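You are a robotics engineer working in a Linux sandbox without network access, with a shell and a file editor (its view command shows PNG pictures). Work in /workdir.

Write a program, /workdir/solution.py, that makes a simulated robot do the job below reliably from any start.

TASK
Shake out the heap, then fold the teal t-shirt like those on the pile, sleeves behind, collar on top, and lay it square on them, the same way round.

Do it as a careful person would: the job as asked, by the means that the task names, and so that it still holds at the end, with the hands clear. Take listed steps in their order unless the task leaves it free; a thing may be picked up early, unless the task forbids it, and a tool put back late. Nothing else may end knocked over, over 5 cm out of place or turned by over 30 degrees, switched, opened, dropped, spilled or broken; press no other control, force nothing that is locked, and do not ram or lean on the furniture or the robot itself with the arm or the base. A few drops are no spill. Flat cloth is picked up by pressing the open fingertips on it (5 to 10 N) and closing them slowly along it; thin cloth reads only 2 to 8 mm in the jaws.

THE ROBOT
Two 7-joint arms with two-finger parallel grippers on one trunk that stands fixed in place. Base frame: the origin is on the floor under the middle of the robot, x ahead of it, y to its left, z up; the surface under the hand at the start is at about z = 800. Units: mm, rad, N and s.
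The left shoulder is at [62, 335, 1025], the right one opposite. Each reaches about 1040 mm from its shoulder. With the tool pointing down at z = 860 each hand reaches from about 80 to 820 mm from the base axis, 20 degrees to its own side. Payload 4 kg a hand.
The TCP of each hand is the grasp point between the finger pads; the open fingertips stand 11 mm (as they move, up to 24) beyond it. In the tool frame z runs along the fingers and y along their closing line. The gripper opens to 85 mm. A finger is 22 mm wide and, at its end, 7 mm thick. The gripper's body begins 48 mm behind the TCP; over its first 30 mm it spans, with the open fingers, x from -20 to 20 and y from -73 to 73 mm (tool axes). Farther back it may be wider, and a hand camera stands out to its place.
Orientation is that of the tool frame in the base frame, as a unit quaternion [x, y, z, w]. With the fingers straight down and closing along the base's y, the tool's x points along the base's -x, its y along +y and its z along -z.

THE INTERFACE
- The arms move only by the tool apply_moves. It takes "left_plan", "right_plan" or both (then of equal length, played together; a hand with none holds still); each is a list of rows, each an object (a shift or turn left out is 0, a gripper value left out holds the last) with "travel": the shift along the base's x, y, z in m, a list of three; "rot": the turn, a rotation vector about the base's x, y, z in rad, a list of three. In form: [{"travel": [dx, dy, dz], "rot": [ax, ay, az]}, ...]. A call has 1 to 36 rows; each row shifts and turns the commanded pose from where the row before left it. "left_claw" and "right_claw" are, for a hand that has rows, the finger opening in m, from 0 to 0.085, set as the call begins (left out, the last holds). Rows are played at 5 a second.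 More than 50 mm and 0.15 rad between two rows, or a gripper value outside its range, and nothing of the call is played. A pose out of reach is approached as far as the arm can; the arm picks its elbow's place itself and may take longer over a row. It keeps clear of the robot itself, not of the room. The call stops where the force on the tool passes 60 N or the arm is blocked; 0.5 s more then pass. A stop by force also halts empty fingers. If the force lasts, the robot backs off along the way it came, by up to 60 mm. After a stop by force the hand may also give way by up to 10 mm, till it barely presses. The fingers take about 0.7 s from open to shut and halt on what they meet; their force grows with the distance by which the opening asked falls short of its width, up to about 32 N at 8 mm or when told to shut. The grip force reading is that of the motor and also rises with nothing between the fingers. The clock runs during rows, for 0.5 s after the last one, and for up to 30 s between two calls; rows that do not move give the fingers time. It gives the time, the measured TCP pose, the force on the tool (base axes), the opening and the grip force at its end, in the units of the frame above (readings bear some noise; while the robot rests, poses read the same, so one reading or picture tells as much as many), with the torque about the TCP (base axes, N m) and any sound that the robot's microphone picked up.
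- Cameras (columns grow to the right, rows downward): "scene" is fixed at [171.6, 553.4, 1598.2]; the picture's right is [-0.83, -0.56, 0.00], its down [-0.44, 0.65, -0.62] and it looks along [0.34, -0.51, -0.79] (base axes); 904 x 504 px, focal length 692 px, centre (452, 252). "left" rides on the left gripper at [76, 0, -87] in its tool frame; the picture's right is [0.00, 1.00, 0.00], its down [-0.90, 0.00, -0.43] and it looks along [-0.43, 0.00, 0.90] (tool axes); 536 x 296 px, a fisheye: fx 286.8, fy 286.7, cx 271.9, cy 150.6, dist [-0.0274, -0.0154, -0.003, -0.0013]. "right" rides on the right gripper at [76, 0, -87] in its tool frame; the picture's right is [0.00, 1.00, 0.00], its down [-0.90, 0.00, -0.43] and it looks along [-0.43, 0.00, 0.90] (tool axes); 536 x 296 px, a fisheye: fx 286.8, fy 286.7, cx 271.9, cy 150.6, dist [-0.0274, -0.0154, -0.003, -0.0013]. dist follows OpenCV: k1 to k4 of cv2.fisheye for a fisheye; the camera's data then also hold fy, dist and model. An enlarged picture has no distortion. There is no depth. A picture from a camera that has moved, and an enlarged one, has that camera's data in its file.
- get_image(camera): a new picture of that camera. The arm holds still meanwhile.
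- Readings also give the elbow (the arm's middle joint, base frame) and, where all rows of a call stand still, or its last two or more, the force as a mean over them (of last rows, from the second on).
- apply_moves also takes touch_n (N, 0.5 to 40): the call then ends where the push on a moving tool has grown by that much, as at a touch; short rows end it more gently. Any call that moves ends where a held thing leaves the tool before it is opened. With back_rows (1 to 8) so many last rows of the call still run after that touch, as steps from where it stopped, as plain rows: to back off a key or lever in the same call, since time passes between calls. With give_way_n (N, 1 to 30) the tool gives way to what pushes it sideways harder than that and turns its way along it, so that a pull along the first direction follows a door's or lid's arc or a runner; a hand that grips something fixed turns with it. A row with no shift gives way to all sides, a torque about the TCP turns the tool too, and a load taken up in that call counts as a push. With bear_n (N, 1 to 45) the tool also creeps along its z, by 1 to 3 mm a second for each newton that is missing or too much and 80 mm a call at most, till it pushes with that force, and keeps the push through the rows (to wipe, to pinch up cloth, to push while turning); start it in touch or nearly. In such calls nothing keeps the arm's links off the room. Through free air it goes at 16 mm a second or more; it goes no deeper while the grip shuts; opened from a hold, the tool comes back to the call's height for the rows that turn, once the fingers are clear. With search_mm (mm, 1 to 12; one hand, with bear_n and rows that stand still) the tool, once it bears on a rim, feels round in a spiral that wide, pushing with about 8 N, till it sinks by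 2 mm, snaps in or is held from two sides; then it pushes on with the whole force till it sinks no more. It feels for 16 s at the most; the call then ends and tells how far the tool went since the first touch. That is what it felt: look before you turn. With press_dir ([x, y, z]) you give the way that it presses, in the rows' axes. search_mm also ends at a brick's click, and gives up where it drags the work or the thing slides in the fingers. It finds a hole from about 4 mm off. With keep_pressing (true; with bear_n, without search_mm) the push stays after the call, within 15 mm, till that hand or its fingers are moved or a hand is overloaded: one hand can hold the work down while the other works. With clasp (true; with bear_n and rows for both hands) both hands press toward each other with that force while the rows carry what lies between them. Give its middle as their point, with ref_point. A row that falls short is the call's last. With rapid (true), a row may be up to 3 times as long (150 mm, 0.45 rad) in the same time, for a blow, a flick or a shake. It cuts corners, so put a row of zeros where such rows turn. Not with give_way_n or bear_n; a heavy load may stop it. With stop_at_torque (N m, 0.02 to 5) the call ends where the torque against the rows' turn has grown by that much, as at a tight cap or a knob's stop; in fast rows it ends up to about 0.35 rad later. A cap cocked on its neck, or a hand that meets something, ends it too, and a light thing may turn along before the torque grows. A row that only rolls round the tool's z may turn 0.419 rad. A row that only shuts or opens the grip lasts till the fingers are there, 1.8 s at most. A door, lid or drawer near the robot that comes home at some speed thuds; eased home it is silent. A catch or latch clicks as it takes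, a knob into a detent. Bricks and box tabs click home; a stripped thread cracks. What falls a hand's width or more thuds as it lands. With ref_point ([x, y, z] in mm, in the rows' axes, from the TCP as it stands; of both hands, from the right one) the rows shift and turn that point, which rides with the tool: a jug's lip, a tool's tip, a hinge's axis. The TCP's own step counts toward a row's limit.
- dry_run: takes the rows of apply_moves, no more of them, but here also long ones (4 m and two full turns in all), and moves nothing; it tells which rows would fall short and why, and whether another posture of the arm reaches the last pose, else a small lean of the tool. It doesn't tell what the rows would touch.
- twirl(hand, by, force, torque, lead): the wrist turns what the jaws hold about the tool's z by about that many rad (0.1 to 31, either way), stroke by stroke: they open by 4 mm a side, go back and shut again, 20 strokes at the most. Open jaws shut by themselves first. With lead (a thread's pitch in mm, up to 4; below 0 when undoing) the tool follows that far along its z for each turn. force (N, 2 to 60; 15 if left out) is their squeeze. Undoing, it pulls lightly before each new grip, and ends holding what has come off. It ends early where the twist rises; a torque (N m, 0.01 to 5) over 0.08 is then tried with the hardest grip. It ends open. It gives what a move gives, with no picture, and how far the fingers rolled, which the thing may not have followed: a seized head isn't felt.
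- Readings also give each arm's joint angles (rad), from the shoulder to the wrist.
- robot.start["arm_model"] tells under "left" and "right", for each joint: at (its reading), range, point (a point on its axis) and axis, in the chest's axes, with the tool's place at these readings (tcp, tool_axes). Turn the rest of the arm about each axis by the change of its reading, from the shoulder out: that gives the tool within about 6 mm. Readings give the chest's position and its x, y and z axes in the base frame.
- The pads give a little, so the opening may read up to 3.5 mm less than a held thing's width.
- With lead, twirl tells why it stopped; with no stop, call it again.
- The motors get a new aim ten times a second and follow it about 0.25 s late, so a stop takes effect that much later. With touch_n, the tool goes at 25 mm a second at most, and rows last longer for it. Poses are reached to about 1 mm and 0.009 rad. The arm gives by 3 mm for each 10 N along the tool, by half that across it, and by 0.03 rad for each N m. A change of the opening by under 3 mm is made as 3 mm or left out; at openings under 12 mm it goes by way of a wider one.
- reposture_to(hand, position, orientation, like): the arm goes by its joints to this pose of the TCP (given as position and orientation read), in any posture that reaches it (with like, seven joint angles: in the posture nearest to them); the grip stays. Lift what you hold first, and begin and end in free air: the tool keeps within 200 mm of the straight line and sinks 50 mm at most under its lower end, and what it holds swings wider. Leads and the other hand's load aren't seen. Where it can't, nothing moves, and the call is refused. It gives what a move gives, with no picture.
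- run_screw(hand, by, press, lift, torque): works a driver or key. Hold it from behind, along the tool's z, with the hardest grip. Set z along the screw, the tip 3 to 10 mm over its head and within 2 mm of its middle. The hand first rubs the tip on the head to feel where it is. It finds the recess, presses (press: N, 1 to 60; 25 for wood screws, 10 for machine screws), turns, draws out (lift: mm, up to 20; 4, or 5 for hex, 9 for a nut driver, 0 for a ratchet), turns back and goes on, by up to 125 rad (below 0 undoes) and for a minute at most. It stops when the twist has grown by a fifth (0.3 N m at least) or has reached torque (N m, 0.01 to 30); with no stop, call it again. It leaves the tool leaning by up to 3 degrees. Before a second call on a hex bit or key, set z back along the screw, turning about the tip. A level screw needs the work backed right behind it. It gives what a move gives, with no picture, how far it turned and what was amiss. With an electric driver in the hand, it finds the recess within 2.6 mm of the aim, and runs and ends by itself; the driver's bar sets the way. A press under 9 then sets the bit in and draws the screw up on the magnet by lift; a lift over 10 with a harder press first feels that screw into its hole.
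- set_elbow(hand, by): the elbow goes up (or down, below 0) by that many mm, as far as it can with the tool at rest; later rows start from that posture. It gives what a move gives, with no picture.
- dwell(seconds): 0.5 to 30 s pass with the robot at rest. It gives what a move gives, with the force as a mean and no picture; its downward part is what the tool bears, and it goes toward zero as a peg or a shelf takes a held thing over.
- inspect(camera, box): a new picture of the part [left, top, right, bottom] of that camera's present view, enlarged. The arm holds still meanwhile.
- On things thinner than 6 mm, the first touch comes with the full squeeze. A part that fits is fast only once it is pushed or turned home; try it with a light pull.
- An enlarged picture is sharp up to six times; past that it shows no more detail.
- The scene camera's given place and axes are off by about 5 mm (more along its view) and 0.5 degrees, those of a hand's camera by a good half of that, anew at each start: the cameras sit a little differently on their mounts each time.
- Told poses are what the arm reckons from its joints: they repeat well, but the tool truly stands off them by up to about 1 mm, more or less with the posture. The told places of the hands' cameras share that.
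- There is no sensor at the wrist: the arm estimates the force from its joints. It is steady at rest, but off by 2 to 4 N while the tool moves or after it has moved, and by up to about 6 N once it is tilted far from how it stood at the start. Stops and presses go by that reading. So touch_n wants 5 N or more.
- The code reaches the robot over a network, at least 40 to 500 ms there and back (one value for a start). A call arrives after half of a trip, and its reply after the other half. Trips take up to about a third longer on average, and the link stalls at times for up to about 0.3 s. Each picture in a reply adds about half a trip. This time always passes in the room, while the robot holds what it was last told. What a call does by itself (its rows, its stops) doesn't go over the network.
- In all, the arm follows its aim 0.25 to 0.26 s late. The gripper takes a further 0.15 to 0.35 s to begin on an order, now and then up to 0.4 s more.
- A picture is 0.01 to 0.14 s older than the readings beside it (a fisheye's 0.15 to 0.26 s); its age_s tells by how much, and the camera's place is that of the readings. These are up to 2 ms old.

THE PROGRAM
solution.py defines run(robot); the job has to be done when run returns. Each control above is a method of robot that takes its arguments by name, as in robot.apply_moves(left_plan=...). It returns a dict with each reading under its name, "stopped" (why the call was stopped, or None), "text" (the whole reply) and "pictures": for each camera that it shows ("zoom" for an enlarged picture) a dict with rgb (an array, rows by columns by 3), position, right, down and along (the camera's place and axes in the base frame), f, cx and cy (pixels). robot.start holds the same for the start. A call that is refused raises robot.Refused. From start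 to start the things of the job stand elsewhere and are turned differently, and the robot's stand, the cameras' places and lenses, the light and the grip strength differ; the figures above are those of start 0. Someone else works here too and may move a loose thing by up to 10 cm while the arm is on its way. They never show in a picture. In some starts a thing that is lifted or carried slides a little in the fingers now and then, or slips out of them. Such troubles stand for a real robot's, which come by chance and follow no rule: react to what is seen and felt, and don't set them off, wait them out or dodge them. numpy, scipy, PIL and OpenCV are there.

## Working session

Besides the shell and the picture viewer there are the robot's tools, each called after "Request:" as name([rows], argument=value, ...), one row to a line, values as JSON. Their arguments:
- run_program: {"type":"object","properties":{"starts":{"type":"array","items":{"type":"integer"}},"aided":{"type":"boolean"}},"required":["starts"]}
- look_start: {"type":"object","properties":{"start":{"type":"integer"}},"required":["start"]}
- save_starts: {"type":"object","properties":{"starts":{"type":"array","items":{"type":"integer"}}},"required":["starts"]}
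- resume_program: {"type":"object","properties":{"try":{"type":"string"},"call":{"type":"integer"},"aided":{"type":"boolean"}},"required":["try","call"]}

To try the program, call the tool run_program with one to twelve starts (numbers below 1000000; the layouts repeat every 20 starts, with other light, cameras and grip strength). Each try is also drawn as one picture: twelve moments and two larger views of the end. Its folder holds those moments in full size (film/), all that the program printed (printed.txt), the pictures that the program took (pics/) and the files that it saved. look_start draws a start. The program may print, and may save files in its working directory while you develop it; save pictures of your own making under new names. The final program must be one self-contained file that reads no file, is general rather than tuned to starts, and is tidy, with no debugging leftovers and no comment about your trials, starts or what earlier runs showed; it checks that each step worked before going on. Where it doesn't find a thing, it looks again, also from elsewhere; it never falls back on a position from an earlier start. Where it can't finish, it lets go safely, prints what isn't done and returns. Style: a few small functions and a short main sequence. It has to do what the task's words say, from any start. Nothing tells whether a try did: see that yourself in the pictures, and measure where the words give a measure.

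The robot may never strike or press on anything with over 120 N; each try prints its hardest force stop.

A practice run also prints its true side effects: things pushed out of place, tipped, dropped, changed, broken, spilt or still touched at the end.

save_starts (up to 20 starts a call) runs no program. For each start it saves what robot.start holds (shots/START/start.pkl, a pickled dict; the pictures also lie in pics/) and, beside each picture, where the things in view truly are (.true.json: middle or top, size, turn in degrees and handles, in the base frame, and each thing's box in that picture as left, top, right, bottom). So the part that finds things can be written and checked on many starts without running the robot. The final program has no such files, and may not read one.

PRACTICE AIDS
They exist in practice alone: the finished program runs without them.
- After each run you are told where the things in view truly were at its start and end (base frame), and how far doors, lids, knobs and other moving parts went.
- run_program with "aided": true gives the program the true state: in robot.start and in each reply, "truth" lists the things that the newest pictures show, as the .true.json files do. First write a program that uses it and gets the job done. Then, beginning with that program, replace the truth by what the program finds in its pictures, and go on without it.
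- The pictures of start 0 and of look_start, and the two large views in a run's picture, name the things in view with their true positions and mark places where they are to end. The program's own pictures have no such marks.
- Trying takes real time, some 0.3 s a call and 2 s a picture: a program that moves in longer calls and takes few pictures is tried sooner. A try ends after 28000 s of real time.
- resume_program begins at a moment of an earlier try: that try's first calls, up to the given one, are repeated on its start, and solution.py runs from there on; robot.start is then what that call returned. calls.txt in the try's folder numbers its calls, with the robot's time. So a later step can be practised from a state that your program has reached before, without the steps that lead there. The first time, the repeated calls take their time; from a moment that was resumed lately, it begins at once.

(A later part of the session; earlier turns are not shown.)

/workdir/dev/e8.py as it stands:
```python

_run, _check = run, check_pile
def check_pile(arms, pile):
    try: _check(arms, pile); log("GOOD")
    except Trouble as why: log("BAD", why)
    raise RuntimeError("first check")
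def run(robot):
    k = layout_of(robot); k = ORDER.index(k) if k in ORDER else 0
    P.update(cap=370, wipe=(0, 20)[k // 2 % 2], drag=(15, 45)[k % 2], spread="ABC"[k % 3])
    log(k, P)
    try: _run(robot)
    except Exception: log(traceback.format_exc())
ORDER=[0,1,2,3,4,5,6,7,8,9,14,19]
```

```bash
cd /workdir && grep -A1 '^#2[5-9] \|^#3[0-6] ' runs/015_start2/log.txt | cut -c1-140 | paste - - | cut -c1-250; grep -A1 '^#2[0-4] ' runs/015_start5/log.txt | cut -c1-140 | paste - - | cut -c1-250
```

```text
#25 t=71.3 w=375 apply_m reach<withdraw L[392, 231, 1309, 25, 0, 0] f[-2, 1, 1] o85.3 R[382, -249, 1181, 25, 0, 0] f[1, 2, 0] o85.3  	      q [-0.5, -0.2, -0.7, 1.1, -0.0, 1.7, -0.2] [0.1, -0.3, -0.2, 1.7, 0.1, 1.3, -0.3]
#26 t=75.4 w=381 apply_m reach<pinch L[475, 187, 895, 26, 1, 2] f[0, 2, -1] o50.3 R[622, 195, 892, 16, 7, 22] f[1, 1, -2] o50.3  	      q [-0.1, 0.3, -0.7, 2.2, 1.0, 0.6, -1.4] [0.8, 1.0, -0.2, 0.6, 0.3, 1.2, -0.5]
#27 t=76.6 w=383 apply_m pinch<pick_up L[475, 188, 827, 26, 1, 2] f[-1, 2, 2] o50.3 R[624, 197, 827, 17, 7, 22] f[0, 2, -1] o50.3  	      q [0.1, 0.5, -0.5, 2.3, 1.5, 0.5, -1.9] [0.8, 1.1, -0.2, 0.7, 0.3, 1.0, -0.5]
#28 t=79.0 w=386 apply_m pinch<pick_up L[475, 188, 809, 26, 1, 2] f[-1, 0, 2] o50.3 R[624, 197, 801, 17, 7, 22] f[-2, 0, 10] o51.3  	      q [0.1, 0.5, -0.5, 2.3, 1.6, 0.5, -2.1] [0.8, 1.1, -0.1, 0.8, 0.3, 1.0, -0.6]
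#29 t=80.4 w=388 apply_m close<pinch L[475, 187, 807, 26, 1, 2] f[0, 0, 2] o0.0 R[627, 196, 805, 17, 7, 22] f[0, -1, 11] o0.0  	      q [0.1, 0.5, -0.5, 2.3, 1.7, 0.5, -2.1] [0.8, 1.1, -0.1, 0.8, 0.3, 1.0, -0.6]
--	#30 t=83.9 w=393 apply_m pick_up L[406, 13, 1096, 26, 1, 2] f[0, 2, 1] o0.0 R[554, 23, 1084, 17, 7, 22] f[1, 1, -1] o0.0  
      q [0.2, 0.3, -1.0, 1.5, 0.7, 1.4, -1.4] [0.5, 0.5, -0.2, 1.1, 0.2, 1.3, -0.4]	--
#31 t=91.1 w=403 apply_m lay_on_pile L[616, -266, 1114, 29, -30, -98] f[0, 0, -1] o0.0 R[599, -417, 1109, 36, -23, -78] f[1, 1, 0] o0.0  	      q [0.5, 0.9, -1.1, 0.8, 1.1, 1.1, 0.5] [0.4, 0.1, 0.4, 1.8, 0.6, 0.7, -1.8]
#32 t=95.1 w=408 apply_m lay_on_pile L[399, -236, 877, 4, -27, -98] f[0, 0, 0] o0.0 R[382, -387, 877, 12, -19, -78] f[1, 1, -2] o0.0  	      q [0.4, 1.0, -1.2, 1.5, 1.1, 0.8, 0.0] [0.5, 0.2, 0.4, 2.3, 0.6, 0.6, -2.0]
#33 t=96.5 w=410 apply_m lay_on_pile<<module> L[399, -236, 877, 4, -27, -98] f[0, 0, 0] o32.0 R[382, -387, 877, 12, -19, -78] f[1, 1, -2] o3	      q [0.4, 1.0, -1.2, 1.5, 1.1, 0.8, 0.0] [0.5, 0.2, 0.4, 2.3, 0.6, 0.6, -2.0]
#34 t=97.5 w=412 apply_m lay_on_pile<<module> L[381, -232, 879, 2, -27, -98] f[0, 0, -1] o32.0 R[362, -384, 876, 10, -19, -78] f[2, 2, -2] o	      q [0.3, 1.0, -1.2, 1.5, 1.0, 0.8, 0.0] [0.5, 0.2, 0.3, 2.4, 0.6, 0.6, -2.0]
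#35 t=98.5 w=413 apply_m lay_on_pile<<module> L[369, -231, 965, 2, -27, -98] f[-1, -1, -1] o32.0 R[351, -383, 963, 10, -19, -78] f[0, 0, 0] 	      q [0.3, 0.9, -1.3, 1.4, 0.9, 1.0, 0.1] [0.5, -0.1, 0.3, 2.2, 0.5, 0.9, -1.9]
#36 t=101.3 w=416 apply_m reach<withdraw L[390, 230, 1310, 25, 0, 0] f[0, 2, 0] o85.3 R[380, -249, 1180, 25, 0, 0] f[1, 0, -2] o84.7  	      q [-0.2, -0.1, -0.5, 1.1, 0.1, 1.7, -0.3] [0.7, -0.3, 0.2, 1.7, 0.3, 1.4, -0.5]
#20 t=56.9 w=442 apply_m reach<withdraw L[390, 229, 1310, 25, 0, 0] f[0, 1, -1] o85.1 R[380, -248, 1179, 25, 0, 0] f[-1, 0, 0] o84.7  	      q [-0.4, -0.1, -0.6, 1.1, 0.0, 1.7, -0.3] [0.1, -0.3, -0.2, 1.7, 0.1, 1.3, -0.3]
#21 t=61.2 w=446 apply_m reach<pinch L[433, 211, 894, 25, 6, 14] f[1, 1, 1] o50.3 R[581, 195, 893, 11, 5, 24] f[-1, 0, 1] o50.0  	      q [0.3, 0.2, -0.4, 2.3, 0.9, 0.5, -1.6] [0.8, 1.1, -0.3, 0.6, 0.3, 1.3, -0.5]
#22 t=62.5 w=448 apply_m pinch<pick_up L[434, 209, 827, 25, 6, 14] f[0, 1, 1] o50.3 R[581, 197, 825, 11, 5, 24] f[0, 0, 0] o50.0  	      q [0.5, 0.4, -0.2, 2.4, 1.4, 0.4, -2.2] [0.7, 1.1, -0.3, 0.7, 0.4, 1.2, -0.5]
#23 t=64.9 w=450 apply_m pinch<pick_up L[433, 210, 806, 25, 6, 14] f[0, 1, 0] o50.3 R[581, 197, 800, 11, 5, 24] f[-2, -2, 9] o50.3  	      q [0.5, 0.5, -0.1, 2.4, 1.6, 0.4, -2.4] [0.7, 1.1, -0.3, 0.8, 0.4, 1.1, -0.6]
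#24 t=67.0 w=452 apply_m close<pinch L[433, 209, 806, 26, 6, 14] f[-2, 1, 1] o0.0 R[582, 197, 803, 11, 5, 24] f[0, 0, -1] o0.0 stopped in ro	      q [0.5, 0.5, -0.1, 2.4, 1.6, 0.4, -2.4] [0.7, 1.1, -0.3, 0.7, 0.4, 1.1, -0.6]
```

```bash
cd /workdir; ls; ls dev; wc -l dev/vis.py dev/mot.py dev/job.py dev/hooks.py dev/e8.py; cat dev/mot.py
```

```text
dev
pics
runs
shots
solution.py
start0
build.sh
e1.py
e2.py
e3.py
e4.py
e5.py
e6.py
e7.py
e8.py
e9.py
fake.py
geo.py
hooks.py
job.py
job010.py
job011.py
job012.py
job014.py
kin.py
lib.py
lib2.py
mot.py
mot011.py
mot012.py
mot014.py
sheet.py
sol007.py
t1.py
t10.py
t11.py
t12.py
t13.py
t14.py
t2.py
t3.py
t4.py
t5.py
t6.py
t7.py
t8.py
t9.py
tops.py
vis.py
vis011.py
  234 dev/vis.py
  287 dev/mot.py
  399 dev/job.py
   37 dev/hooks.py
   13 dev/e8.py
  970 total


# ---------------------------------------------------------------- moving
# A hand's pose is (x, y, z of the shut fingertips, lean along x, lean along y, yaw); its place is (x, y, z, yaw).
# At yaw 0 the camera is on the far side and the fingers close along y.
# A grip is (spot on the table, direction in which the fingers close).
HANDS = ("left", "right")
OTHER = {"left": "right", "right": "left"}
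SIDE = {"left": 1, "right": -1}
SHOULDER = {"left": np.array([62.0, 335.0, 1025.0]), "right": np.array([62.0, -335.0, 1025.0])}
LOOKOUT = {"left": np.array([390.0, 230, 1310, 25, 0, 0]), "right": np.array([380.0, -250, 1180, 25, 0, 0])}
STRAIGHT_WRIST = {hand: np.array([440.0, 170 * SIDE[hand], 1030, 34, -15 * SIDE[hand], 0]) for hand in HANDS}
POSTURE = {"left": [0.2, -0.1, -0.2, 1.1, 0.1, 1.7, -0.4], "right": [0.1, -0.3, -0.2, 1.7, 0.1, 1.3, -0.3]}
TIP, WRIST, UPPER_ARM, FOREARM = 23.0, 333.0, 420.0, 314.0
TOOL_PARTS = np.array([(85, 0, -110), (0, 0, -110), (0, 0, -220), (0, 0, -WRIST)])
PART_RADII = np.array([25, 60, 55, 55])
SHELF_X, SHELF_Z = 635.0, 1320.0
SLOW, BRISK, FAST = 28, 45, 110  # mm a row
JAWS = 40  # the opening with which a pinch begins
STILL = {"travel": [0, 0, 0]}


def leaning(lean):
    return Rotation.from_rotvec(np.radians([lean[1], -lean[0], 0]))


def orientation(pose):
    return leaning(pose[3:5]) * Rotation.from_euler("xz", [180, pose[5]], degrees=True)


def tcp(pose):
    return pose[:3] - TIP * orientation(pose).apply([0, 0, 1])


def raised(pose, by):
    return pose + by * np.eye(len(pose))[2]


def row(a, b):
    return {"travel": ((tcp(b) - tcp(a)) / 1000).tolist(),
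            "rot": (orientation(b) * orientation(a).inv()).as_rotvec().tolist()}


def outward(hand, point):
    return bearing(np.asarray(point[:2]) - SHOULDER[hand][:2])


def comfortable(hand, pose):
    """Whether the arm takes this pose well inside its limits and clear of the shelf."""
    turn = orientation(pose)
    along = turn.apply([0, 0, 1])
    arm = pose[:3] - WRIST * along - SHOULDER[hand]
    reach, ahead = np.linalg.norm(arm), heading(outward(hand, pose))
    if not 270 < reach < 695:
        return False
    at_wrist = np.arccos((reach**2 + FOREARM**2 - UPPER_ARM**2) / (2 * reach * FOREARM))
    rise = np.arctan2(arm[2], arm[:2] @ ahead) - at_wrist
    bend = np.arccos(np.r_[np.cos(rise) * ahead, np.sin(rise)] @ along)
    x, _, z = (pose[:3] + turn.apply(TOOL_PARTS)).T + PART_RADII
    return bend < 1.85 and np.all(x - SHELF_X < 3 * np.maximum(SHELF_Z - z, 0))


def tilts(hand, tips, most):
    """Tilts in the order of preference. Of two hands close together the nearer one leans back from the other;
    of two that are far apart the farther one leans, which lifts its elbow over the other."""
    gap = sum(np.subtract(tip[:2], tips[hand][:2]) for tip in tips.values())
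    best = (P.get('lean', 26) if np.linalg.norm(gap) < 210 else 26) * max(unit(gap)[0] * (1 if P.get('near') else np.sign(210 - np.linalg.norm(gap))), 0)
    return sorted(range(0, most + 1, 2), key=lambda tilt: abs(tilt - best))


def carrying(hand, places):
    """The pose for places[hand]."""
    *tip, yaw = places[hand]
    for tilt in tilts(hand, places, 90):
        pose = np.r_[tip, tilt * heading(outward(hand, tip)), yaw]
        if comfortable(hand, pose):
            return pose
    raise Trouble(f"the {hand} hand cannot reach {np.round(tip)}")


def pinching(hand, grips, turn=0):
    """The pose with both fingertips on grips[hand], closing as nearly along its direction as the reach allows.

    The yaw leaves the wrist room for the turn that is to follow."""
    spot, across = grips[hand]
    out = outward(hand, spot)
    easy = (out - 40 * SIDE[hand] - turn) / 2
    for share in np.linspace(1, 0, 7):
        toward = out + share * wrap(bearing(across) + 90 - out, 180)
        yaw = easy + wrap(toward - easy, 180)
        for tilt in tilts(hand, {h: grip[0] for h, grip in grips.items()}, 50):
            heel = 11 * min(tilt / 10, 1) * heading(tilt)
            pose = np.r_[spot + heel[0] * heading(toward), TABLE + heel[1], tilt * heading(toward), yaw]
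            if comfortable(hand, pose):
                return pose
    raise Trouble(f"the {hand} hand cannot reach {np.round(spot)}")


class Arms:
    """The two arms, and their newest readings."""

    def __init__(self, robot):
        self.robot, self.now, self.shut = robot, dict(robot.start), set()
        self.yaw = dict.fromkeys(HANDS, 0.0)

    def call(self, name, **args):
        try:
            reply = getattr(self.robot, name)(**args)
        except self.robot.Refused as why:
            raise Trouble(why) from None
        self.now.update(reply)
        if reply.get("stopped") and "touch_n" not in args:
            raise Trouble(reply["stopped"])
        return reply

    def pose(self, hand):
        turn = Rotation.from_quat(self.now[hand + "_orientation"])
        along = turn.apply([0, 0, 1])
        lean = unit(along[:2]) * np.degrees(np.arccos(np.clip(-along[2], -1, 1)))
        yaw = bearing((leaning(lean).inv() * turn).apply([1, 0, 0]))
        return np.r_[self.now[hand + "_position"] + TIP * along, lean, self.yaw[hand] + wrap(yaw - self.yaw[hand])]

    def place(self, hand):
        return self.pose(hand)[[0, 1, 2, 5]]

    def holds(self, hand, thickness=1.0):
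        return hand in self.shut and self.now[hand + "_opening"] > thickness

    def check_hold(self, hands):
        for hand in hands:
            if not self.holds(hand):
                raise Trouble(f"the {hand} hand holds no cloth")

    def play(self, rows, opening=None, **options):
        if opening is not None:
            options.update({hand + "_claw": opening / 1000 for hand in rows})
            self.shut = self.shut - set(rows) if opening else self.shut | set(rows)
        for first in range(0, max(map(len, rows.values())), 36):
            self.call("apply_moves", **{hand + "_plan": rows[hand][first:first + 36] for hand in rows}, **options)

    def stay(self, hands, count=1, opening=None, **options):
        self.play({hand: [STILL] * count for hand in hands}, opening, **options)

    def move(self, paths, step=BRISK, opening=None):
        """Go through the given poses, all hands in time with each other."""
        swing = 7.5 * max(step / BRISK, 1)
        track = [np.array([self.pose(hand) for hand in paths])]
        for goal in np.stack(list(paths.values()), 1):
            shift, turn = (np.linalg.norm(part, axis=1).max() for part in np.hsplit(goal - track[-1], 2))
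            track += list(np.linspace(track[-1], goal, int(max(shift / step, turn / swing)) + 2)[1:])
        rows = {hand: list(map(row, poses, poses[1:])) for hand, poses in zip(paths, np.stack(track, 1))}
        self.yaw.update({hand: (self.yaw[hand] + path[-1][5]) / 2 for hand, path in paths.items()})
        self.play(rows, opening, rapid=step > BRISK)
        self.yaw.update({hand: self.pose(hand)[5] for hand in paths})
        for hand, path in paths.items():
            if np.abs(self.pose(hand) - path[-1]).max() > 15:
                raise Trouble(f"the {hand} hand fell short")

    def route(self, paths, step):
        """Poses, about a step apart, along straight legs through the given places."""
        places = [np.array([self.place(hand) for hand in paths])]
        for goal in np.stack(list(paths.values()), 1):
            count = np.linalg.norm((goal - places[-1])[:, :3], axis=1).max() / (0.95 * step)
            places += list(np.linspace(places[-1], goal, int(count) + 2)[1:])
        return {hand: [carrying(hand, dict(zip(paths, both))) for both in places[1:]] for hand in paths}

    def travel(self, paths, step=BRISK):
        self.move(self.route(paths, step), step)

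    def carry(self, paths, step=BRISK):
        self.travel(paths, step)
        self.check_hold(paths)

    def reach(self, poses, opening=None):
        """Take empty hands to the given poses."""
        paths = self.route({hand: [pose[[0, 1, 2, 5]]] for hand, pose in poses.items()}, FAST)
        self.move({hand: path[:-1] + [poses[hand]] for hand, path in paths.items()}, FAST, opening)

    def press(self, rows, force, opening=None):
        self.play(rows, opening, bear_n=force, press_dir=[0, 0, -1])

    def close(self, hands, force=7):
        self.press({hand: [STILL] for hand in hands}, force, 0)
        self.check_hold(hands)

    def pinch(self, grips, turn=0, above=7, opening=JAWS, force=7):
        """Press the open fingertips on the cloth, from that far above the table, and close them."""
        poses = {hand: pinching(hand, grips, turn) for hand in grips}
        self.reach({hand: raised(pose, 90) for hand, pose in poses.items()}, opening)
        self.move({hand: [raised(pose, above + 18), raised(pose, above)] for hand, pose in poses.items()})
        self.press({hand: [STILL] * (5 + above // 5) for hand in grips}, force)
        self.close(grips, force)

    def grab(self, hand, spot):
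        """Pinch cloth that lies at an unknown height."""
        self.reach({hand: raised(pinching(hand, {hand: (spot, (0, 1))}), 160)}, JAWS)
        self.move({hand: [raised(self.pose(hand), -60)]})
        self.play({hand: [{"travel": [0, 0, -0.005]}] * 19}, touch_n=6)
        self.press({hand: [STILL] * 6}, 7)
        self.close([hand])

    def let_go(self, hands, opening=36):
        self.stay(hands, 1, opening)
        self.travel({hand: [raised(self.place(hand), 70 * (self.place(hand)[2] < 1000))] for hand in hands})

    def shake(self, hands):
        jolt = [{"travel": [0, 0, dz]} for dz in (-0.11, 0, 0.11, 0)]
        self.play({hand: jolt * 2 for hand in hands}, rapid=True)
        self.check_hold(hands)

    def reposture(self, hand, poses):
        with suppress(Trouble):
            for pose in poses:
                self.call("reposture_to", hand=hand, position=tcp(pose).tolist(),
                          orientation=orientation(pose).as_quat().tolist(), like=POSTURE[hand])
                self.yaw[hand] = 0.0

    def unwind(self):
        """Bring an arm that is not at its lookout in the usual posture there by its joints."""
        for hand in ("right", "left"):
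            for way in ([LOOKOUT[hand]], [STRAIGHT_WRIST[hand], LOOKOUT[hand]]):
                twist = np.abs(np.subtract(self.now[hand + "_joint angles"], POSTURE[hand])).max()
                if twist > 1.0 or np.abs(self.pose(hand) - LOOKOUT[hand]).max() > 15:
                    self.reposture(hand, way)

    def withdraw(self):
        with suppress(Trouble):
            self.reach(LOOKOUT, 85)
        self.unwind()

    def picture(self, hand, box=(68, 0, 468, 296)):
        self.call("dwell", seconds=0.5)
        return self.call("inspect", camera=hand, box=list(box))["pictures"]["zoom"]


def slant(left, right):
    """The turn of the line between the hands: 0 with the left one on the left, 90 with it nearer than the other."""
    return wrap(bearing(left - right) - 90)


def between(arms):
    """Middle, length and slant of the line between the hands."""
    left, right = arms.pose("left")[:3], arms.pose("right")[:3]
    return (left + right) / 2, np.linalg.norm(left - right), slant(left, right)


def subdivided(first, stations):
    """The stations, with more between them where their fourth value, a turn, changes much."""
    track = [np.array(first, float)]
    for station in stations:
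        track += list(np.linspace(track[-1], station, int(abs(station[3] - track[-1][3]) / 15) + 2)[1:])
    return track[1:]


def carry_pair(arms, span, stations, step=BRISK):
    """Carry with both hands through stations (x, y, z, slant). The grips turn with the line between them."""
    middle, _, turn = between(arms)
    arms.carry({hand: [np.r_[(x, y) + turned((0, SIDE[hand] * span / 2), to), z, arms.pose(hand)[5] + to - turn]
                       for x, y, z, to in subdivided((*middle, turn), stations)] for hand in HANDS}, step)


class Load:
    """Both hands moved as one body, so that they do not twist what they hold.

    Its stations are (x, y, z, turn, pitch); the pitch leans both hands along the turn's heading."""

    def __init__(self, arms, station):
        self.arms, self.first, self.last = arms, np.array(station), station
        self.poses = {hand: arms.pose(hand) for hand in HANDS}

    def pose(self, hand, station):
        pose, (_, _, rise, turn, pitch) = self.poses[hand], station - self.first
        return np.r_[station[:2] + turned(pose[:2] - self.first[:2], turn), pose[2] + rise,
                     turned(pose[3:5], turn) + pitch * heading(station[3]), pose[5] + turn]

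    def eased(self, station):
        """The station with the nearest pitch that suits both arms."""
        options = [station + (0, 0, 0, 0, more) for more in sorted(range(-12, 30, 3), key=abs)]
        return max(options, key=lambda option: all(comfortable(hand, self.pose(hand, option)) for hand in HANDS))

    def move(self, stations, step=BRISK):
        track, self.last = list(map(self.eased, subdivided(self.last, stations))), stations[-1]
        self.arms.move({hand: [self.pose(hand, station) for station in track] for hand in HANDS}, step)

    def carry(self, stations, step=BRISK):
        self.move(stations, step)
        self.arms.check_hold(HANDS)
```

```bash
cd /workdir; cat dev/job.py
```

```text
# ---------------------------------------------------------------- where to take hold
MIDDLE, RIGHT_END = 230.0, -40.0  # y of the middle and of the right end of the free part of the table
BITE = 28


def edge_grip(shirt, near, inward, bite=BITE):
    """A grip with one finger on the table and the other that far in on the cloth."""
    return shirt.nearest(near) + (bite - JAWS / 2) * inward, inward


def corner_grip(shirt, corner):
    around = shirt.points[np.linalg.norm(shirt.points - corner, axis=1) < 50]
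    return edge_grip(shirt, corner, unit(around.mean(0) - corner))


def nearer_hand(spot):
    return "left" if spot[1] > MIDDLE else "right"


def within_reach(grips):
    with suppress(Trouble):
        return all(pinching(hand, grips)[1] > RIGHT_END for hand in grips)
    return False


def suits_both(pair):
    return abs(slant(pair[0][0], pair[1][0])) < 108 and within_reach(dict(zip(HANDS, pair)))


def end_grip(shirt, hand, origin):
    """A grip on the point farthest from the origin that the hand reaches."""
    for corner in shirt.edge[np.argsort(-np.linalg.norm(shirt.edge - origin, axis=1))][::3]:
        grips = {hand: corner_grip(shirt, corner)}
        if within_reach(grips):
            return grips
    raise Trouble("the shirt is out of reach")


def lands_on_face(shirt, pair):
    """Whether the shirt, lifted by these grips and laid down away from the robot, will lie on its face."""
    (left, _), (right, _) = pair
    return (turned(left - right, -90) @ (shirt.middle - left) > 0) == shirt.face_up


def hem_grips(shirt, pose):
    """Grips (left, right) on the corners of the hem, if both lie bare."""
    corners = np.multiply(HEM_CORNER, [(1, 1), (1, -1)])
    if not all(bare(pose, corner + (20, 0)) for corner in corners):
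        return None
    pair = [corner_grip(shirt, shirt.tip(on_table(pose, corner))) for corner in corners]
    return max(filter(suits_both, (pair, pair[::-1])), key=lambda p: lands_on_face(shirt, p), default=None)


def shoulder_grips(shirt, pose):
    """Grips (left, right) on the shoulders, where they lie bare, and the span of cloth between them."""
    pair, span = [], -0.8 * BITE
    for side in (-1, 1):
        inward = unit((-1, -0.45 * side))
        outs = sorted(range(95, 220, 10), key=lambda out: abs(out - 163))
        spots = [np.array([np.interp(out, HALF[:3, 1], HALF[:3, 0]), side * out]) for out in outs]
        spots = [spot for spot in spots if bare(pose, spot) and bare(pose, spot + BITE * inward)
                 and (len(pose) == 3 or crease_distance(pose, spot) < 0)]
        if not spots:
            return None
        pair.append(edge_grip(shirt, on_table(pose, spots[0]), turned(inward, pose[2])))
        span += abs(spots[0][1])
    return (pair, span) if span > 230 and suits_both(pair) else None


def sleeve_grip(shirt, pose, which):
    """A grip on the tip of a sleeve: 0 is the one nearer to the crease, 1 the other."""
    tips = sorted(np.multiply(SLEEVE_TIP, [(1, 1), (1, -1)]), key=lambda tip: abs(crease_distance(pose, tip)))
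    grip = corner_grip(shirt, shirt.tip(on_table(pose, tips[which])))
    grips = {nearer_hand(grip[0]): grip}
    return grips if within_reach(grips) else None


def lower_grips(shirt, pose, station, inside=BITE - JAWS / 2):
    """Grips on the lower corners of a shirt whose sides are folded in, the far one first."""
    along, across = to_shirt(pose, shirt.points).T
    outs = [side * (shirt.half_width(pose, side, station) - 20) for side in (1, -1)]
    return [(on_table(pose, (along[abs(across - out) < 6].min() + inside, out)), heading(pose[2])) for out in outs]


# ---------------------------------------------------------------- shaking out
PARK = {"left": (270, 540, 1100, 0), "right": (400, -250, 1150, 0)}
DIAGONAL = 445  # a shirt held by a sleeve and the opposite corner of the hem spans more than this


def look(arms):
    """The shirt as the nearer hand's camera shows it, or else the scene camera."""
    arms.withdraw()
    for hand in HANDS:
        with suppress(Trouble):
            shirt = Shirt(arms.picture(hand))
            if hand == "right" or shirt.middle[1] > 0:
                return shirt
    return Shirt(arms.call("get_image", camera="scene")["pictures"]["scene"])


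def park(arms, hand):
    arms.travel({hand: [PARK[hand]]}, FAST)


def hang_and_drag(arms, hand, depth=530):
    """Shake the shirt by the one point that the hand holds, and draw it out on the table towards that hand's side."""
    def at(out, up):
        return 480, MIDDLE + SIDE[hand] * out, TABLE + up, 0

    x, y, z, yaw = arms.place(hand)
    arms.carry({hand: [(min(x, 560), (y + MIDDLE) / 2, max(z, 1100), yaw / 2), at(-130, 600)]}, 90)
    arms.shake([hand])
    arms.carry({hand: [at(280 - depth, depth), at(300 - depth / 2, 0.54 * depth), at(310, 75)]}, 70)


def hoist(arms, span):
    (x, y, z), _, turn = between(arms)
    carry_pair(arms, span, [(x + (470 - x) / 4, y + (MIDDLE - y) / 4, z + 110, turn),
                            (470, MIDDLE, 1130, turn / 2), (440, MIDDLE, 1300, 0)], 80)


def stretch(arms, most):
    """Draw the hands apart till the cloth between them is taut; gives their distance."""
    count = int(np.clip((most - between(arms)[1]) / 20, 1, 9))
    arms.play({hand: [{"travel": [0, 0.01 * SIDE[hand], 0]}] * count for hand in HANDS}, touch_n=5)
    return between(arms)[1]


def shake_and_lay(arms, depth):
    """Shake what both hands hold and lay it down away from the robot. It hangs down by about that depth."""
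    hoist(arms, between(arms)[1])
    span = stretch(arms, 520) - 12
    log("STRETCHED", round(span + 12))
    carry_pair(arms, span, [(430, MIDDLE, 1300, 0)])
    arms.shake(HANDS)
    near, far = 530 - 0.62 * depth, 590 + 0.35 * depth
    carry_pair(arms, span, [(near + share * (far - near), MIDDLE, TABLE + 12 + height * depth, 0)
                            for share, height in ((0, 0.95), (0.35, 0.55), (0.7, 0.2), (1, 0))])
    arms.let_go(HANDS)


def hand_over(arms, hand, depth=530):
    """Hang the shirt by what the hand holds and take its lowest end with the other hand."""
    other = OTHER[hand]
    if other in arms.shut:
        arms.let_go([other])
    park(arms, other)
    hang_and_drag(arms, hand, depth)
    arms.reach({other: np.array([390.0, MIDDLE + SIDE[other] * 150, 1250, 25, 0, 0])}, 85)
    arms.pinch(end_grip(Shirt(arms.picture(other)), other, arms.pose(hand)[:2]))
    log("SPAN", round(between(arms)[1]), arms.now[other + "_opening"])


def shake_out(arms, shirt):
    """Pass the shirt from hand to hand till two far corners are held, and lay it down by them."""
    hand = nearer_hand(shirt.core)
    park(arms, OTHER[hand])
    arms.grab(hand, shirt.core)
    log("OP shake_out", hand, arms.now[hand + "_opening"])
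    hand_over(arms, hand, 400)
    hand_over(arms, OTHER[hand])
    if between(arms)[1] < DIAGONAL:
        hand_over(arms, hand)
    shake_and_lay(arms, 320)


def shake_by_sleeve(arms, grips):
    hand, = grips
    park(arms, OTHER[hand])
    arms.pinch(grips)
    log("OP sleeve", hand, np.round(grips[hand][0]), arms.now[hand + "_opening"])
    hand_over(arms, hand)
    shake_and_lay(arms, 320)


def pinch_pair(arms, pair, goal):
    """Pinch with both hands, ready to turn to the goal's slant."""
    arms.pinch(dict(zip(HANDS, pair)), turn=goal - slant(pair[0][0], pair[1][0]))


def spread(arms, pair, span):
    """Shake the shirt by its shoulders and lay it flat, the same side up, with the collar to the right."""
    P["near"] = P["spread"] == "C"
    pinch_pair(arms, pair, 90)
    log("OP spread", round(span), round(between(arms)[1]), arms.now["left_opening"], arms.now["right_opening"])
    hoist(arms, span - 10)
    span = stretch(arms, span + 71) - (12 if P["spread"] == "B" else 24)
    log("TAUT", round(between(arms)[1]), round(span))
    carry_pair(arms, span, [(440, MIDDLE, 1300, 0)])
    arms.shake(HANDS)
    carry_pair(arms, span, [(490, 300, 1240, 45), (525, 405, 1170, 90)], 60)
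    carry_pair(arms, span, [(525, 225, 960, 90), (525, 95, 840, 90), (525, 45, 808, 90)])
    arms.let_go(HANDS, JAWS)
    P["near"] = False


def improve(arms, shirt, pose, done):
    """Do what brings the shirt nearer to lying flat; gives the steps done since it was last shaken out anew."""
    if shirt.overlap(pose) < 0.87 and shirt.area > 60000:
        pose = shirt.fit_creased()
        log("CREASED", round(shirt.overlap(pose), 3), np.round(pose))
    fit = shirt.overlap(pose)
    known = fit > (0.9 if len(pose) > 3 else 0.87)
    hem = known and done[-2:] != ["hem"] * 2 and hem_grips(shirt, pose)
    shoulders = known and done[-3:] != ["spread"] * 3 and shoulder_grips(shirt, pose)
    sleeve = len(pose) > 3 and fit > 0.82 and done.count("sleeve") < 2 and sleeve_grip(shirt, pose, done.count("sleeve"))
    if hem and (not shoulders or shirt.face_up and lands_on_face(shirt, hem)):
        log("OP hem", np.round([g[0] for g in hem]).tolist())
        pinch_pair(arms, hem, 0)
        shake_and_lay(arms, 450)
        return done + ["hem"]
    if shoulders:
        spread(arms, *shoulders)
        return done + ["spread"]
    if sleeve:
        shake_by_sleeve(arms, sleeve)
        return done + ["sleeve"]
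    shake_out(arms, shirt)
    return []


def lay_flat(arms):
    """Work on the shirt till it lies flat on its face with the collar to the right."""
    done = []
    for _ in range(12):
        shirt = look(arms)
        pose = shirt.fit_flat()
        log("FIT", int(shirt.area), shirt.face_up, round(shirt.overlap(pose), 3), np.round(pose))
        smooth = shirt.overlap(pose) > 0.948 - 0.014 * done[-3:].count("spread")
        if smooth and not shirt.face_up and abs(wrap(pose[2] + 90)) < 8:
            return shirt, pose
        done = improve(arms, shirt, pose, done)
    raise Trouble("the shirt does not lie flat")


# ---------------------------------------------------------------- folding
UPPER, LOWER = -115, -350  # stations along the shirt: at the sleeves and near the hem
WIDTHS = np.array([184.0, 164.0])  # of the folded shirt at these stations: it tapers, so that the hem stays hidden
HEM_GOAL = -50  # the station to which the hem is carried


def fold_over(arms, direction, lengths, rise, height):
    """Take each grip by its length along the direction, in an arc, and let go."""
    def arc(length, angle):
        return np.r_[direction * length * (1 - np.cos(angle)) / 2,
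                     rise * angle / np.pi + height * length / 2 * np.sin(angle), 0]

    arms.travel({hand: [arms.place(hand) + arc(length, angle) for angle in np.linspace(0, np.pi, 9)[1:]]
                 for hand, length in lengths.items()})
    arms.let_go(HANDS, 28)


def fold_side(arms, shirt, pose, side, creases):
    """Fold one side, with its sleeve, onto the back; the crease lies that far out at the sleeve and at the hem."""
    inward = turned((0, -side), pose[2])
    grips = {"right": edge_grip(shirt, on_table(pose, (-112, side * 238)), inward),
             "left": edge_grip(shirt, on_table(pose, (-385, side * 157)), inward, 24)}
    arms.pinch(grips)
    lengths = {hand: 2 * (side * to_shirt(pose, arms.pose(hand)[:2])[1] - crease) - 32
               for hand, crease in zip(grips, creases)}
    log("FOLD", side, np.round(creases), np.round(list(lengths.values())), arms.now["left_opening"], arms.now["right_opening"])
    fold_over(arms, inward, lengths, 10, 0.7)


def fold_sides(arms, shirt, pose):
    half = WIDTHS / 2
    fold_side(arms, shirt, pose, 1, half)
    shirt = look(arms)
    close_view(arms)
    pose = shirt.polish(np.r_[pose, pose[2] + 90, half[0]])
    log("FIRST", round(shirt.overlap(pose), 3), np.round(pose))
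    if shirt.overlap(pose) < 0.9:
        raise Trouble("the first side is not folded in")
    pose = pose[:3]
    creases = WIDTHS - [shirt.half_width(pose, 1, station) for station in (UPPER, LOWER)]
    fold_side(arms, shirt, pose, -1, np.clip(creases, half - 10, half + 10))
    shirt = look(arms)
    close_view(arms)
    pose = shirt.squared(pose, (UPPER, LOWER))
    log("STRIP", np.round(pose), np.round(shirt.size(pose[2])), round(shirt.area / np.prod(shirt.size(pose[2])), 3))
    if not shirt.is_box(pose[2], (432, 188), (30, 24)):
        raise Trouble("the second side is not folded in")
    return shirt, pose


def fold_hem(arms, shirt, pose):
    arms.pinch(dict(zip(HANDS, lower_grips(shirt, pose, LOWER))))
    lengths = {hand: HEM_GOAL - to_shirt(pose, arms.pose(hand)[:2])[0] for hand in HANDS}
    log("HEM", np.round(list(lengths.values())), arms.now["left_opening"], arms.now["right_opening"])
    fold_over(arms, heading(pose[2]), lengths, 16, 0.65)
    shirt = look(arms)
    close_view(arms)
    pose = shirt.squared(pose, (-70, -160))
    log("BUNDLE", np.round(pose), np.round(shirt.size(pose[2])), round(shirt.area / np.prod(shirt.size(pose[2])), 3))
    if not shirt.is_box(pose[2], (212, 190), 25):
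        raise Trouble("the hem is not folded up")
    return shirt, pose


# ---------------------------------------------------------------- stacking
TUFT, GAIN = 45, 18  # how far the fold ends behind the fingers, and how much longer the pinch makes the face


def find_pile(arms):
    """The pile's top shirt, from two places."""
    for middle in (-250, -150, -350):
        pics = []
        for y in (middle + 70, middle - 70):
            arms.reach({"right": np.r_[LOOKOUT["right"][0], y, LOOKOUT["right"][2:]]}, 85)
            pics.append(arms.picture("right"))
        with suppress(Trouble):
            low, high = (see_pile(pics[0], z).sun[1] - see_pile(pics[1], z).sun[1] for z in (TABLE, TABLE + 50))
            views = [see_pile(pic, TABLE + 50 * low / (low - high)) for pic in pics]
            return Pile(*(np.mean(values, 0) for values in zip(*views)))
    raise Trouble("the pile is not in view")


def pick_up(arms, shirt, pose):
    """Lift the folded shirt by the corners of its fold, where the outer layer encloses all others."""
    (far, along), (near, _) = lower_grips(shirt, pose, -170, 11)
    arms.pinch({"left": (near, turned(along, P["lt"])), "right": (far, turned(along, P["rt"]))}, above=22, opening=50, force=10)
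    log("PICK", arms.now["left_opening"], arms.now["right_opening"], np.round([near, far]).tolist())
    (x, y), turn = (far + near) / 2, wrap(pose[2] + 180)
    load = Load(arms, (x, y, TABLE, turn, 0))
    load.carry([(x, y - 45, 910, turn, 0), (x - 20, y - 130, 1015, turn, 0), (470, y - 175, 1090, turn, 0)])
    log("LIFTED", arms.now["left_opening"], arms.now["right_opening"])
    return load


def lay_on_pile(arms, load, pile, length):
    """Let the collar down at the far edge of the pile and draw the shirt over it towards the robot."""
    def at(ahead, up, pitch):
        return *(pile.middle + turned((ahead, 0), pile.turn)), pile.top + up, pile.turn, pitch

    end = TUFT - (length + GAIN) / 2
    start = min(end + length - 36 + P["drag"], 610 - pile.middle[0])
    load.carry([(470, -50, 1100, pile.turn, 12), at(start, length + 45, 30)])
    debug_view(arms)
    load.carry([at(start, length - 5, 30), at(end + 20, 32, 10), at(end, 23, 8)], SLOW)
    debug_view(arms)
    arms.stay(HANDS, 1, 32)
    if P["wipe"]:
        load.move([at(end - P["wipe"], 23, 6)], 12)
    load.move([at(end - P["wipe"] - 10, 110, 6)])


def check_pile(arms, pile):
    """Make sure that the shirt lies smooth and square on the pile, face up and the same way round."""
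    arms.reach({"left": LOOKOUT["left"], "right": np.r_[pile.middle - (40, 0), LOOKOUT["right"][2:]]}, 85)
    shirt = Shirt(arms.picture("right", (148, 0, 388, 240)), pile.top + 22)
    edge = turned(shirt.edge - pile.middle, -pile.turn)
    overhang = np.array([edge.max(0), -edge.min(0)]) - pile.size / 2
    log("CHECK", np.round(overhang).tolist(), np.round(shirt.size(pile.turn)), round(shirt.area / np.prod(shirt.size(pile.turn)), 3), shirt.shadows, shirt.face_up and np.round(shirt.sun - pile.sun))
    if abs(overhang).max() > 22 or not shirt.is_box(pile.turn, pile.size, 25):
        raise Trouble("the shirt is not square on the pile")
    if not shirt.face_up or np.linalg.norm(shirt.sun - pile.sun) > 25 or shirt.shadows > 1000:
        raise Trouble("the shirt does not lie smooth on the pile")


def put_down(arms):
    """Empty the hands over the table, whatever has gone wrong."""
    laden = [hand for hand in HANDS if arms.holds(hand) and arms.pose(hand)[2] > TABLE + 30]
    with suppress(Trouble):
        for hand in laden[-1:]:
            arms.let_go([OTHER[hand]])
            park(arms, OTHER[hand])
            hang_and_drag(arms, hand)
    with suppress(Trouble):
        arms.let_go(HANDS)


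def fold_and_stack(arms):
    shirt, pose = lay_flat(arms)
    close_view(arms)
    shirt, pose = fold_sides(arms, shirt, pose)
    shirt, pose = fold_hem(arms, shirt, pose)
    pile = find_pile(arms)
    log("PILE", [np.round(v, 1).tolist() for v in pile])
    lay_on_pile(arms, pick_up(arms, shirt, pose), pile, shirt.size(pose[2])[0])
    check_pile(arms, pile)


def run(robot):
    arms = Arms(robot)
    arms.unwind()
    for _ in range(10):
        try:
            fold_and_stack(arms)
            print("The teal shirt lies folded on the pile.")
            return
        except Trouble as why:
            print(f"Trouble: {why}.")
            log("TROUBLE", round(arms.now["time"]), why)
            put_down(arms)
        if arms.now["time"] > 1400:
            break
    print("Not done: the teal shirt does not lie neatly folded on the pile.")
```

```bash
cd /workdir; cat dev/vis.py
```

```text
"""Shake out the teal t-shirt, fold it like those on the pile and lay it on them. Units: mm and degrees."""
from collections import namedtuple
from contextlib import suppress

import cv2
import numpy as np
from scipy import ndimage, optimize
from scipy.spatial.transform import Rotation


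class Trouble(Exception):
    """A step did not work."""


# ---------------------------------------------------------------- geometry
def unit(v):
    return np.asarray(v, float) / (np.linalg.norm(v) + 1e-9)


def heading(deg):
    return np.array([np.cos(np.radians(deg)), np.sin(np.radians(deg))])


def bearing(v):
    return float(np.degrees(np.arctan2(v[1], v[0])))


def wrap(deg, period=360):
    return (deg + period / 2) % period - period / 2


def turned(points, deg):
    c, s = heading(deg)
    return np.asarray(points, float) @ np.array([[c, s], [-s, c]])


def clip(polygon, side):
    """The part of a polygon where side (a value for each corner) is not negative."""
    out = []
    for i in range(len(polygon)):
        if (side[i - 1] < 0) != (side[i] < 0):
            out.append(polygon[i - 1] + (polygon[i] - polygon[i - 1]) * side[i - 1] / (side[i - 1] - side[i]))
        if side[i] >= 0:
            out.append(polygon[i])
    return np.array(out).reshape(-1, 2)


# ---------------------------------------------------------------- the shirt's shape
# In the shirt's own axes x runs from the hem to the top of the collar, where it is 0.
# A pose is (x, y of the chest, heading of the collar); with a crease, its normal's heading and its distance follow.
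NECK, SHOULDER_SEAM, SLEEVE_TIP, HEM_CORNER = (0, 53), (-42, 138), (-95, 245), (-422, 157)
HALF = np.array([NECK, SHOULDER_SEAM, SLEEVE_TIP, (-180, 198), (-170, 161), HEM_CORNER], float)
OUTLINE = np.vstack([[(-18, 0)], HALF, HALF[::-1] * (1, -1)])
CHEST = np.array([-100.0, 0.0])


def crease_distance(pose, points):
    """How far points of the shirt lie beyond its crease."""
    return turned(points - CHEST, pose[2]) @ heading(pose[3]) - pose[4]


def on_table(pose, points):
    """Where points of the shirt lie."""
    where = turned(points - CHEST, pose[2]) + pose[:2]
    if len(pose) == 3:
        return where
    return where - 2 * np.multiply.outer(np.maximum(crease_distance(pose, points), 0), heading(pose[3]))


def to_shirt(pose, points):
    return turned(points - pose[:2], -pose[2]) + CHEST


def layers(pose):
    """The outline on the table and, with a crease, that of the part which is folded over."""
    if len(pose) == 3:
        return [on_table(pose, OUTLINE)]
    return [on_table(pose, clip(OUTLINE, side * crease_distance(pose, OUTLINE))) for side in (-1, 1)]


def bare(pose, point):
    """Whether a point of the shirt lies well clear of what is folded over or under."""
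    if len(pose) == 3:
        return True
    other = layers(pose)[int(crease_distance(pose, point) < 0)].astype(np.float32)
    return len(other) < 3 or cv2.pointPolygonTest(other, on_table(pose, point).tolist(), True) < -12


# ---------------------------------------------------------------- seeing
TABLE = 800.0
PX = 2.0
GRID = np.stack(np.meshgrid(np.arange(180, 960, PX), np.arange(-560, 660, PX), indexing="ij"), -1)
Pile = namedtuple("Pile", "middle turn size sun top")


def top_view(pic, z):
    """Hue, saturation and brightness at the points of GRID, for things that lie at height z."""
    ray = np.dstack([GRID, np.full(GRID.shape[:2], z)]) - pic["position"]
    depth = np.maximum(ray @ pic["along"], 1.0)
    u = pic["cx"] + pic["f"] * (ray @ pic["right"]) / depth
    v = pic["cy"] + pic["f"] * (ray @ pic["down"]) / depth
    view = cv2.remap(pic["rgb"], u.astype(np.float32) - 0.5, v.astype(np.float32) - 0.5, cv2.INTER_LINEAR)
    return np.moveaxis(cv2.cvtColor(view, cv2.COLOR_RGB2HSV).astype(int), -1, 0)


def area(mask):
    return mask.sum() * PX**2


def biggest(mask):
    labels, count = ndimage.label(mask)
    return labels == 1 + np.argmax(np.bincount(labels.ravel())[1:]) if count else mask


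def blob(mask, gap):
    """The biggest patch of a mask, without specks, holes and gaps up to that width."""
    for operation, size in ((cv2.MORPH_OPEN, 6), (cv2.MORPH_CLOSE, gap)):
        disc = cv2.getStructuringElement(cv2.MORPH_ELLIPSE, (int(size / PX) | 1,) * 2)
        mask = cv2.morphologyEx(mask.astype(np.uint8), operation, disc)
    return ndimage.binary_fill_holes(biggest(mask > 0))


def rim(mask):
    contour = max(cv2.findContours(mask.astype(np.uint8), cv2.RETR_EXTERNAL, cv2.CHAIN_APPROX_NONE)[0], key=len)
    return GRID[contour[:, 0, 1], contour[:, 0, 0]]


def printed_sun(mask, hue, sat):
    """The yellow disc that a shirt has on its chest."""
    return biggest(ndimage.binary_erosion(mask, iterations=2) & (hue > 15) & (hue < 40) & (sat > 120))


def paint(polygons, shape, origin, px):
    canvas = np.zeros(shape, np.uint8)
    for polygon in polygons:
        if len(polygon) > 2:
            cv2.fillPoly(canvas, [np.round((polygon - origin)[:, ::-1] / px * 16).astype(np.int32)], 1, shift=4)
    return canvas


class Shirt:
    """What a picture shows of the teal shirt, and how well an outline lies on it."""
    PX, SIZE = 4.0, (220, 220)

    def __init__(self, pic, z=TABLE + 5):
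        hue, sat, val = top_view(pic, z)
        mask = blob((hue > 62) & (hue < 101) & (sat > 60) & (val > 18), 10)
        if area(mask) < 8000:
            raise Trouble("the shirt is not in view")
        sun, depth = printed_sun(mask, hue, sat), ndimage.distance_transform_edt(mask) * PX
        self.points, self.edge, self.area = GRID[mask], rim(mask), area(mask)
        self.middle, self.core = self.points.mean(0), GRID.reshape(-1, 2)[depth.argmax()]
        self.face_up = area(sun) > 250
        self.sun = GRID[sun].mean(0) if self.face_up else None
        self.shadows = area((depth > 10) & (val < 0.5 * np.median(val[mask])))
        self.origin = self.middle - self.PX * self.SIZE[0] / 2
        self.seen = self.paint([self.edge])

    def paint(self, polygons):
        return paint(polygons, self.SIZE, self.origin, self.PX)

    def overlap(self, pose):
        model = self.paint(layers(pose))
        return np.count_nonzero(model & self.seen) / np.count_nonzero(model | self.seen)

    def polish(self, pose):
        simplex = np.vstack([pose, pose + np.diag([15, 15, 6, 6, 15][:len(pose)])])
        return optimize.minimize(lambda p: -self.overlap(p), pose, method="Nelder-Mead",
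                                 options=dict(initial_simplex=simplex, xatol=0.5, fatol=1e-3)).x

    def best_of(self, guesses, count):
        return max((self.polish(pose) for pose in sorted(guesses, key=self.overlap)[-count:]), key=self.overlap)

    def fit_flat(self):
        return self.best_of([np.r_[self.middle + 90 * heading(turn), turn] for turn in range(0, 360, 10)], 3)

    def fit_creased(self):
        """Try each long side as the crease: mirrored there, the shirt must show its whole outline."""
        hull = cv2.approxPolyDP(cv2.convexHull(self.edge.astype(np.float32)), 14, True)[:, 0].astype(float)
        guesses = []
        for a, b in sorted(zip(hull, np.roll(hull, 1, 0)), key=lambda side: -np.linalg.norm(side[0] - side[1]))[:3]:
            normal = unit(turned(b - a, 90))
            normal *= np.sign((a - self.middle) @ normal)
            opened = self.paint([self.edge, self.edge - 2 * np.outer((self.edge - a) @ normal, normal)])
            for turn in range(0, 360, 10):
                outline = turned(OUTLINE - CHEST, turn)
                low, shape = outline.min(0), tuple((np.ptp(outline, axis=0) / self.PX + 2).astype(int))
                match = cv2.matchTemplate(opened, paint([outline], shape, low, self.PX), cv2.TM_CCORR)
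                chest = self.origin + self.PX * np.array(np.unravel_index(match.argmax(), match.shape)) - low
                guesses.append(np.r_[chest, turn, bearing(normal), abs((a - chest) @ normal)])
        return self.best_of(guesses, 7)

    def nearest(self, point):
        return self.edge[np.argmin(np.linalg.norm(self.edge - point, axis=1))]

    def tip(self, where):
        """The point of the edge that stands out most near that place."""
        near = self.edge[np.linalg.norm(self.edge - self.nearest(where), axis=1) < 45]
        return near[np.argmax(near @ unit(where - self.middle))]

    def half_width(self, pose, side, station):
        """How far the edge lies from the middle line, on one side and at one station along the shirt."""
        along, across = to_shirt(pose, self.points).T
        return np.median([np.max(side * across[abs(along - station - d) < 5], initial=0) for d in range(-40, 41, 10)])

    def squared(self, pose, stations):
        """The pose moved onto the middle line and the top end of a shirt whose sides are folded in."""
        off = [(self.half_width(pose, 1, s) - self.half_width(pose, -1, s)) / 2 for s in stations]
        slope, offset = np.polyfit(stations, off, 1)
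        pose = np.r_[on_table(pose, (CHEST[0], offset + slope * CHEST[0])), pose[2] + np.degrees(np.arctan(slope))]
        return np.r_[pose[:2] + to_shirt(pose, self.edge)[:, 0].max() * heading(pose[2]), pose[2]]

    def size(self, turn):
        return np.ptp(turned(self.edge, -turn), axis=0)

    def is_box(self, turn, size, slack):
        """Whether the shirt fills a rectangle of about that size."""
        return np.all(abs(self.size(turn) - size) < slack) and self.area > 0.82 * np.prod(self.size(turn))


def see_pile(pic, z):
    """The top shirt of the pile, taken to lie at height z."""
    hue, sat, val = top_view(pic, z)
    face = blob(((hue < 7) | (hue > 168)) & (sat > 110) & (val > 40) & (GRID[..., 0] > 290), 14)
    sun = printed_sun(face, hue, sat)
    lettering = ndimage.binary_erosion(face, iterations=3) & (sat < 100)
    if area(face) < 20000 or area(sun) < 250 or area(lettering) < 100:
        raise Trouble("the pile is not in view")
    middle, size, turn = cv2.minAreaRect(rim(face).astype(np.float32))
    if size[0] < size[1]:
        size, turn = size[::-1], turn + 90
    if (GRID[sun].mean(0) - GRID[lettering].mean(0)) @ heading(turn) < 0:
        turn += 180
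    return Pile(np.array(middle), wrap(turn), np.array(size) + 10, GRID[sun].mean(0), z)
```

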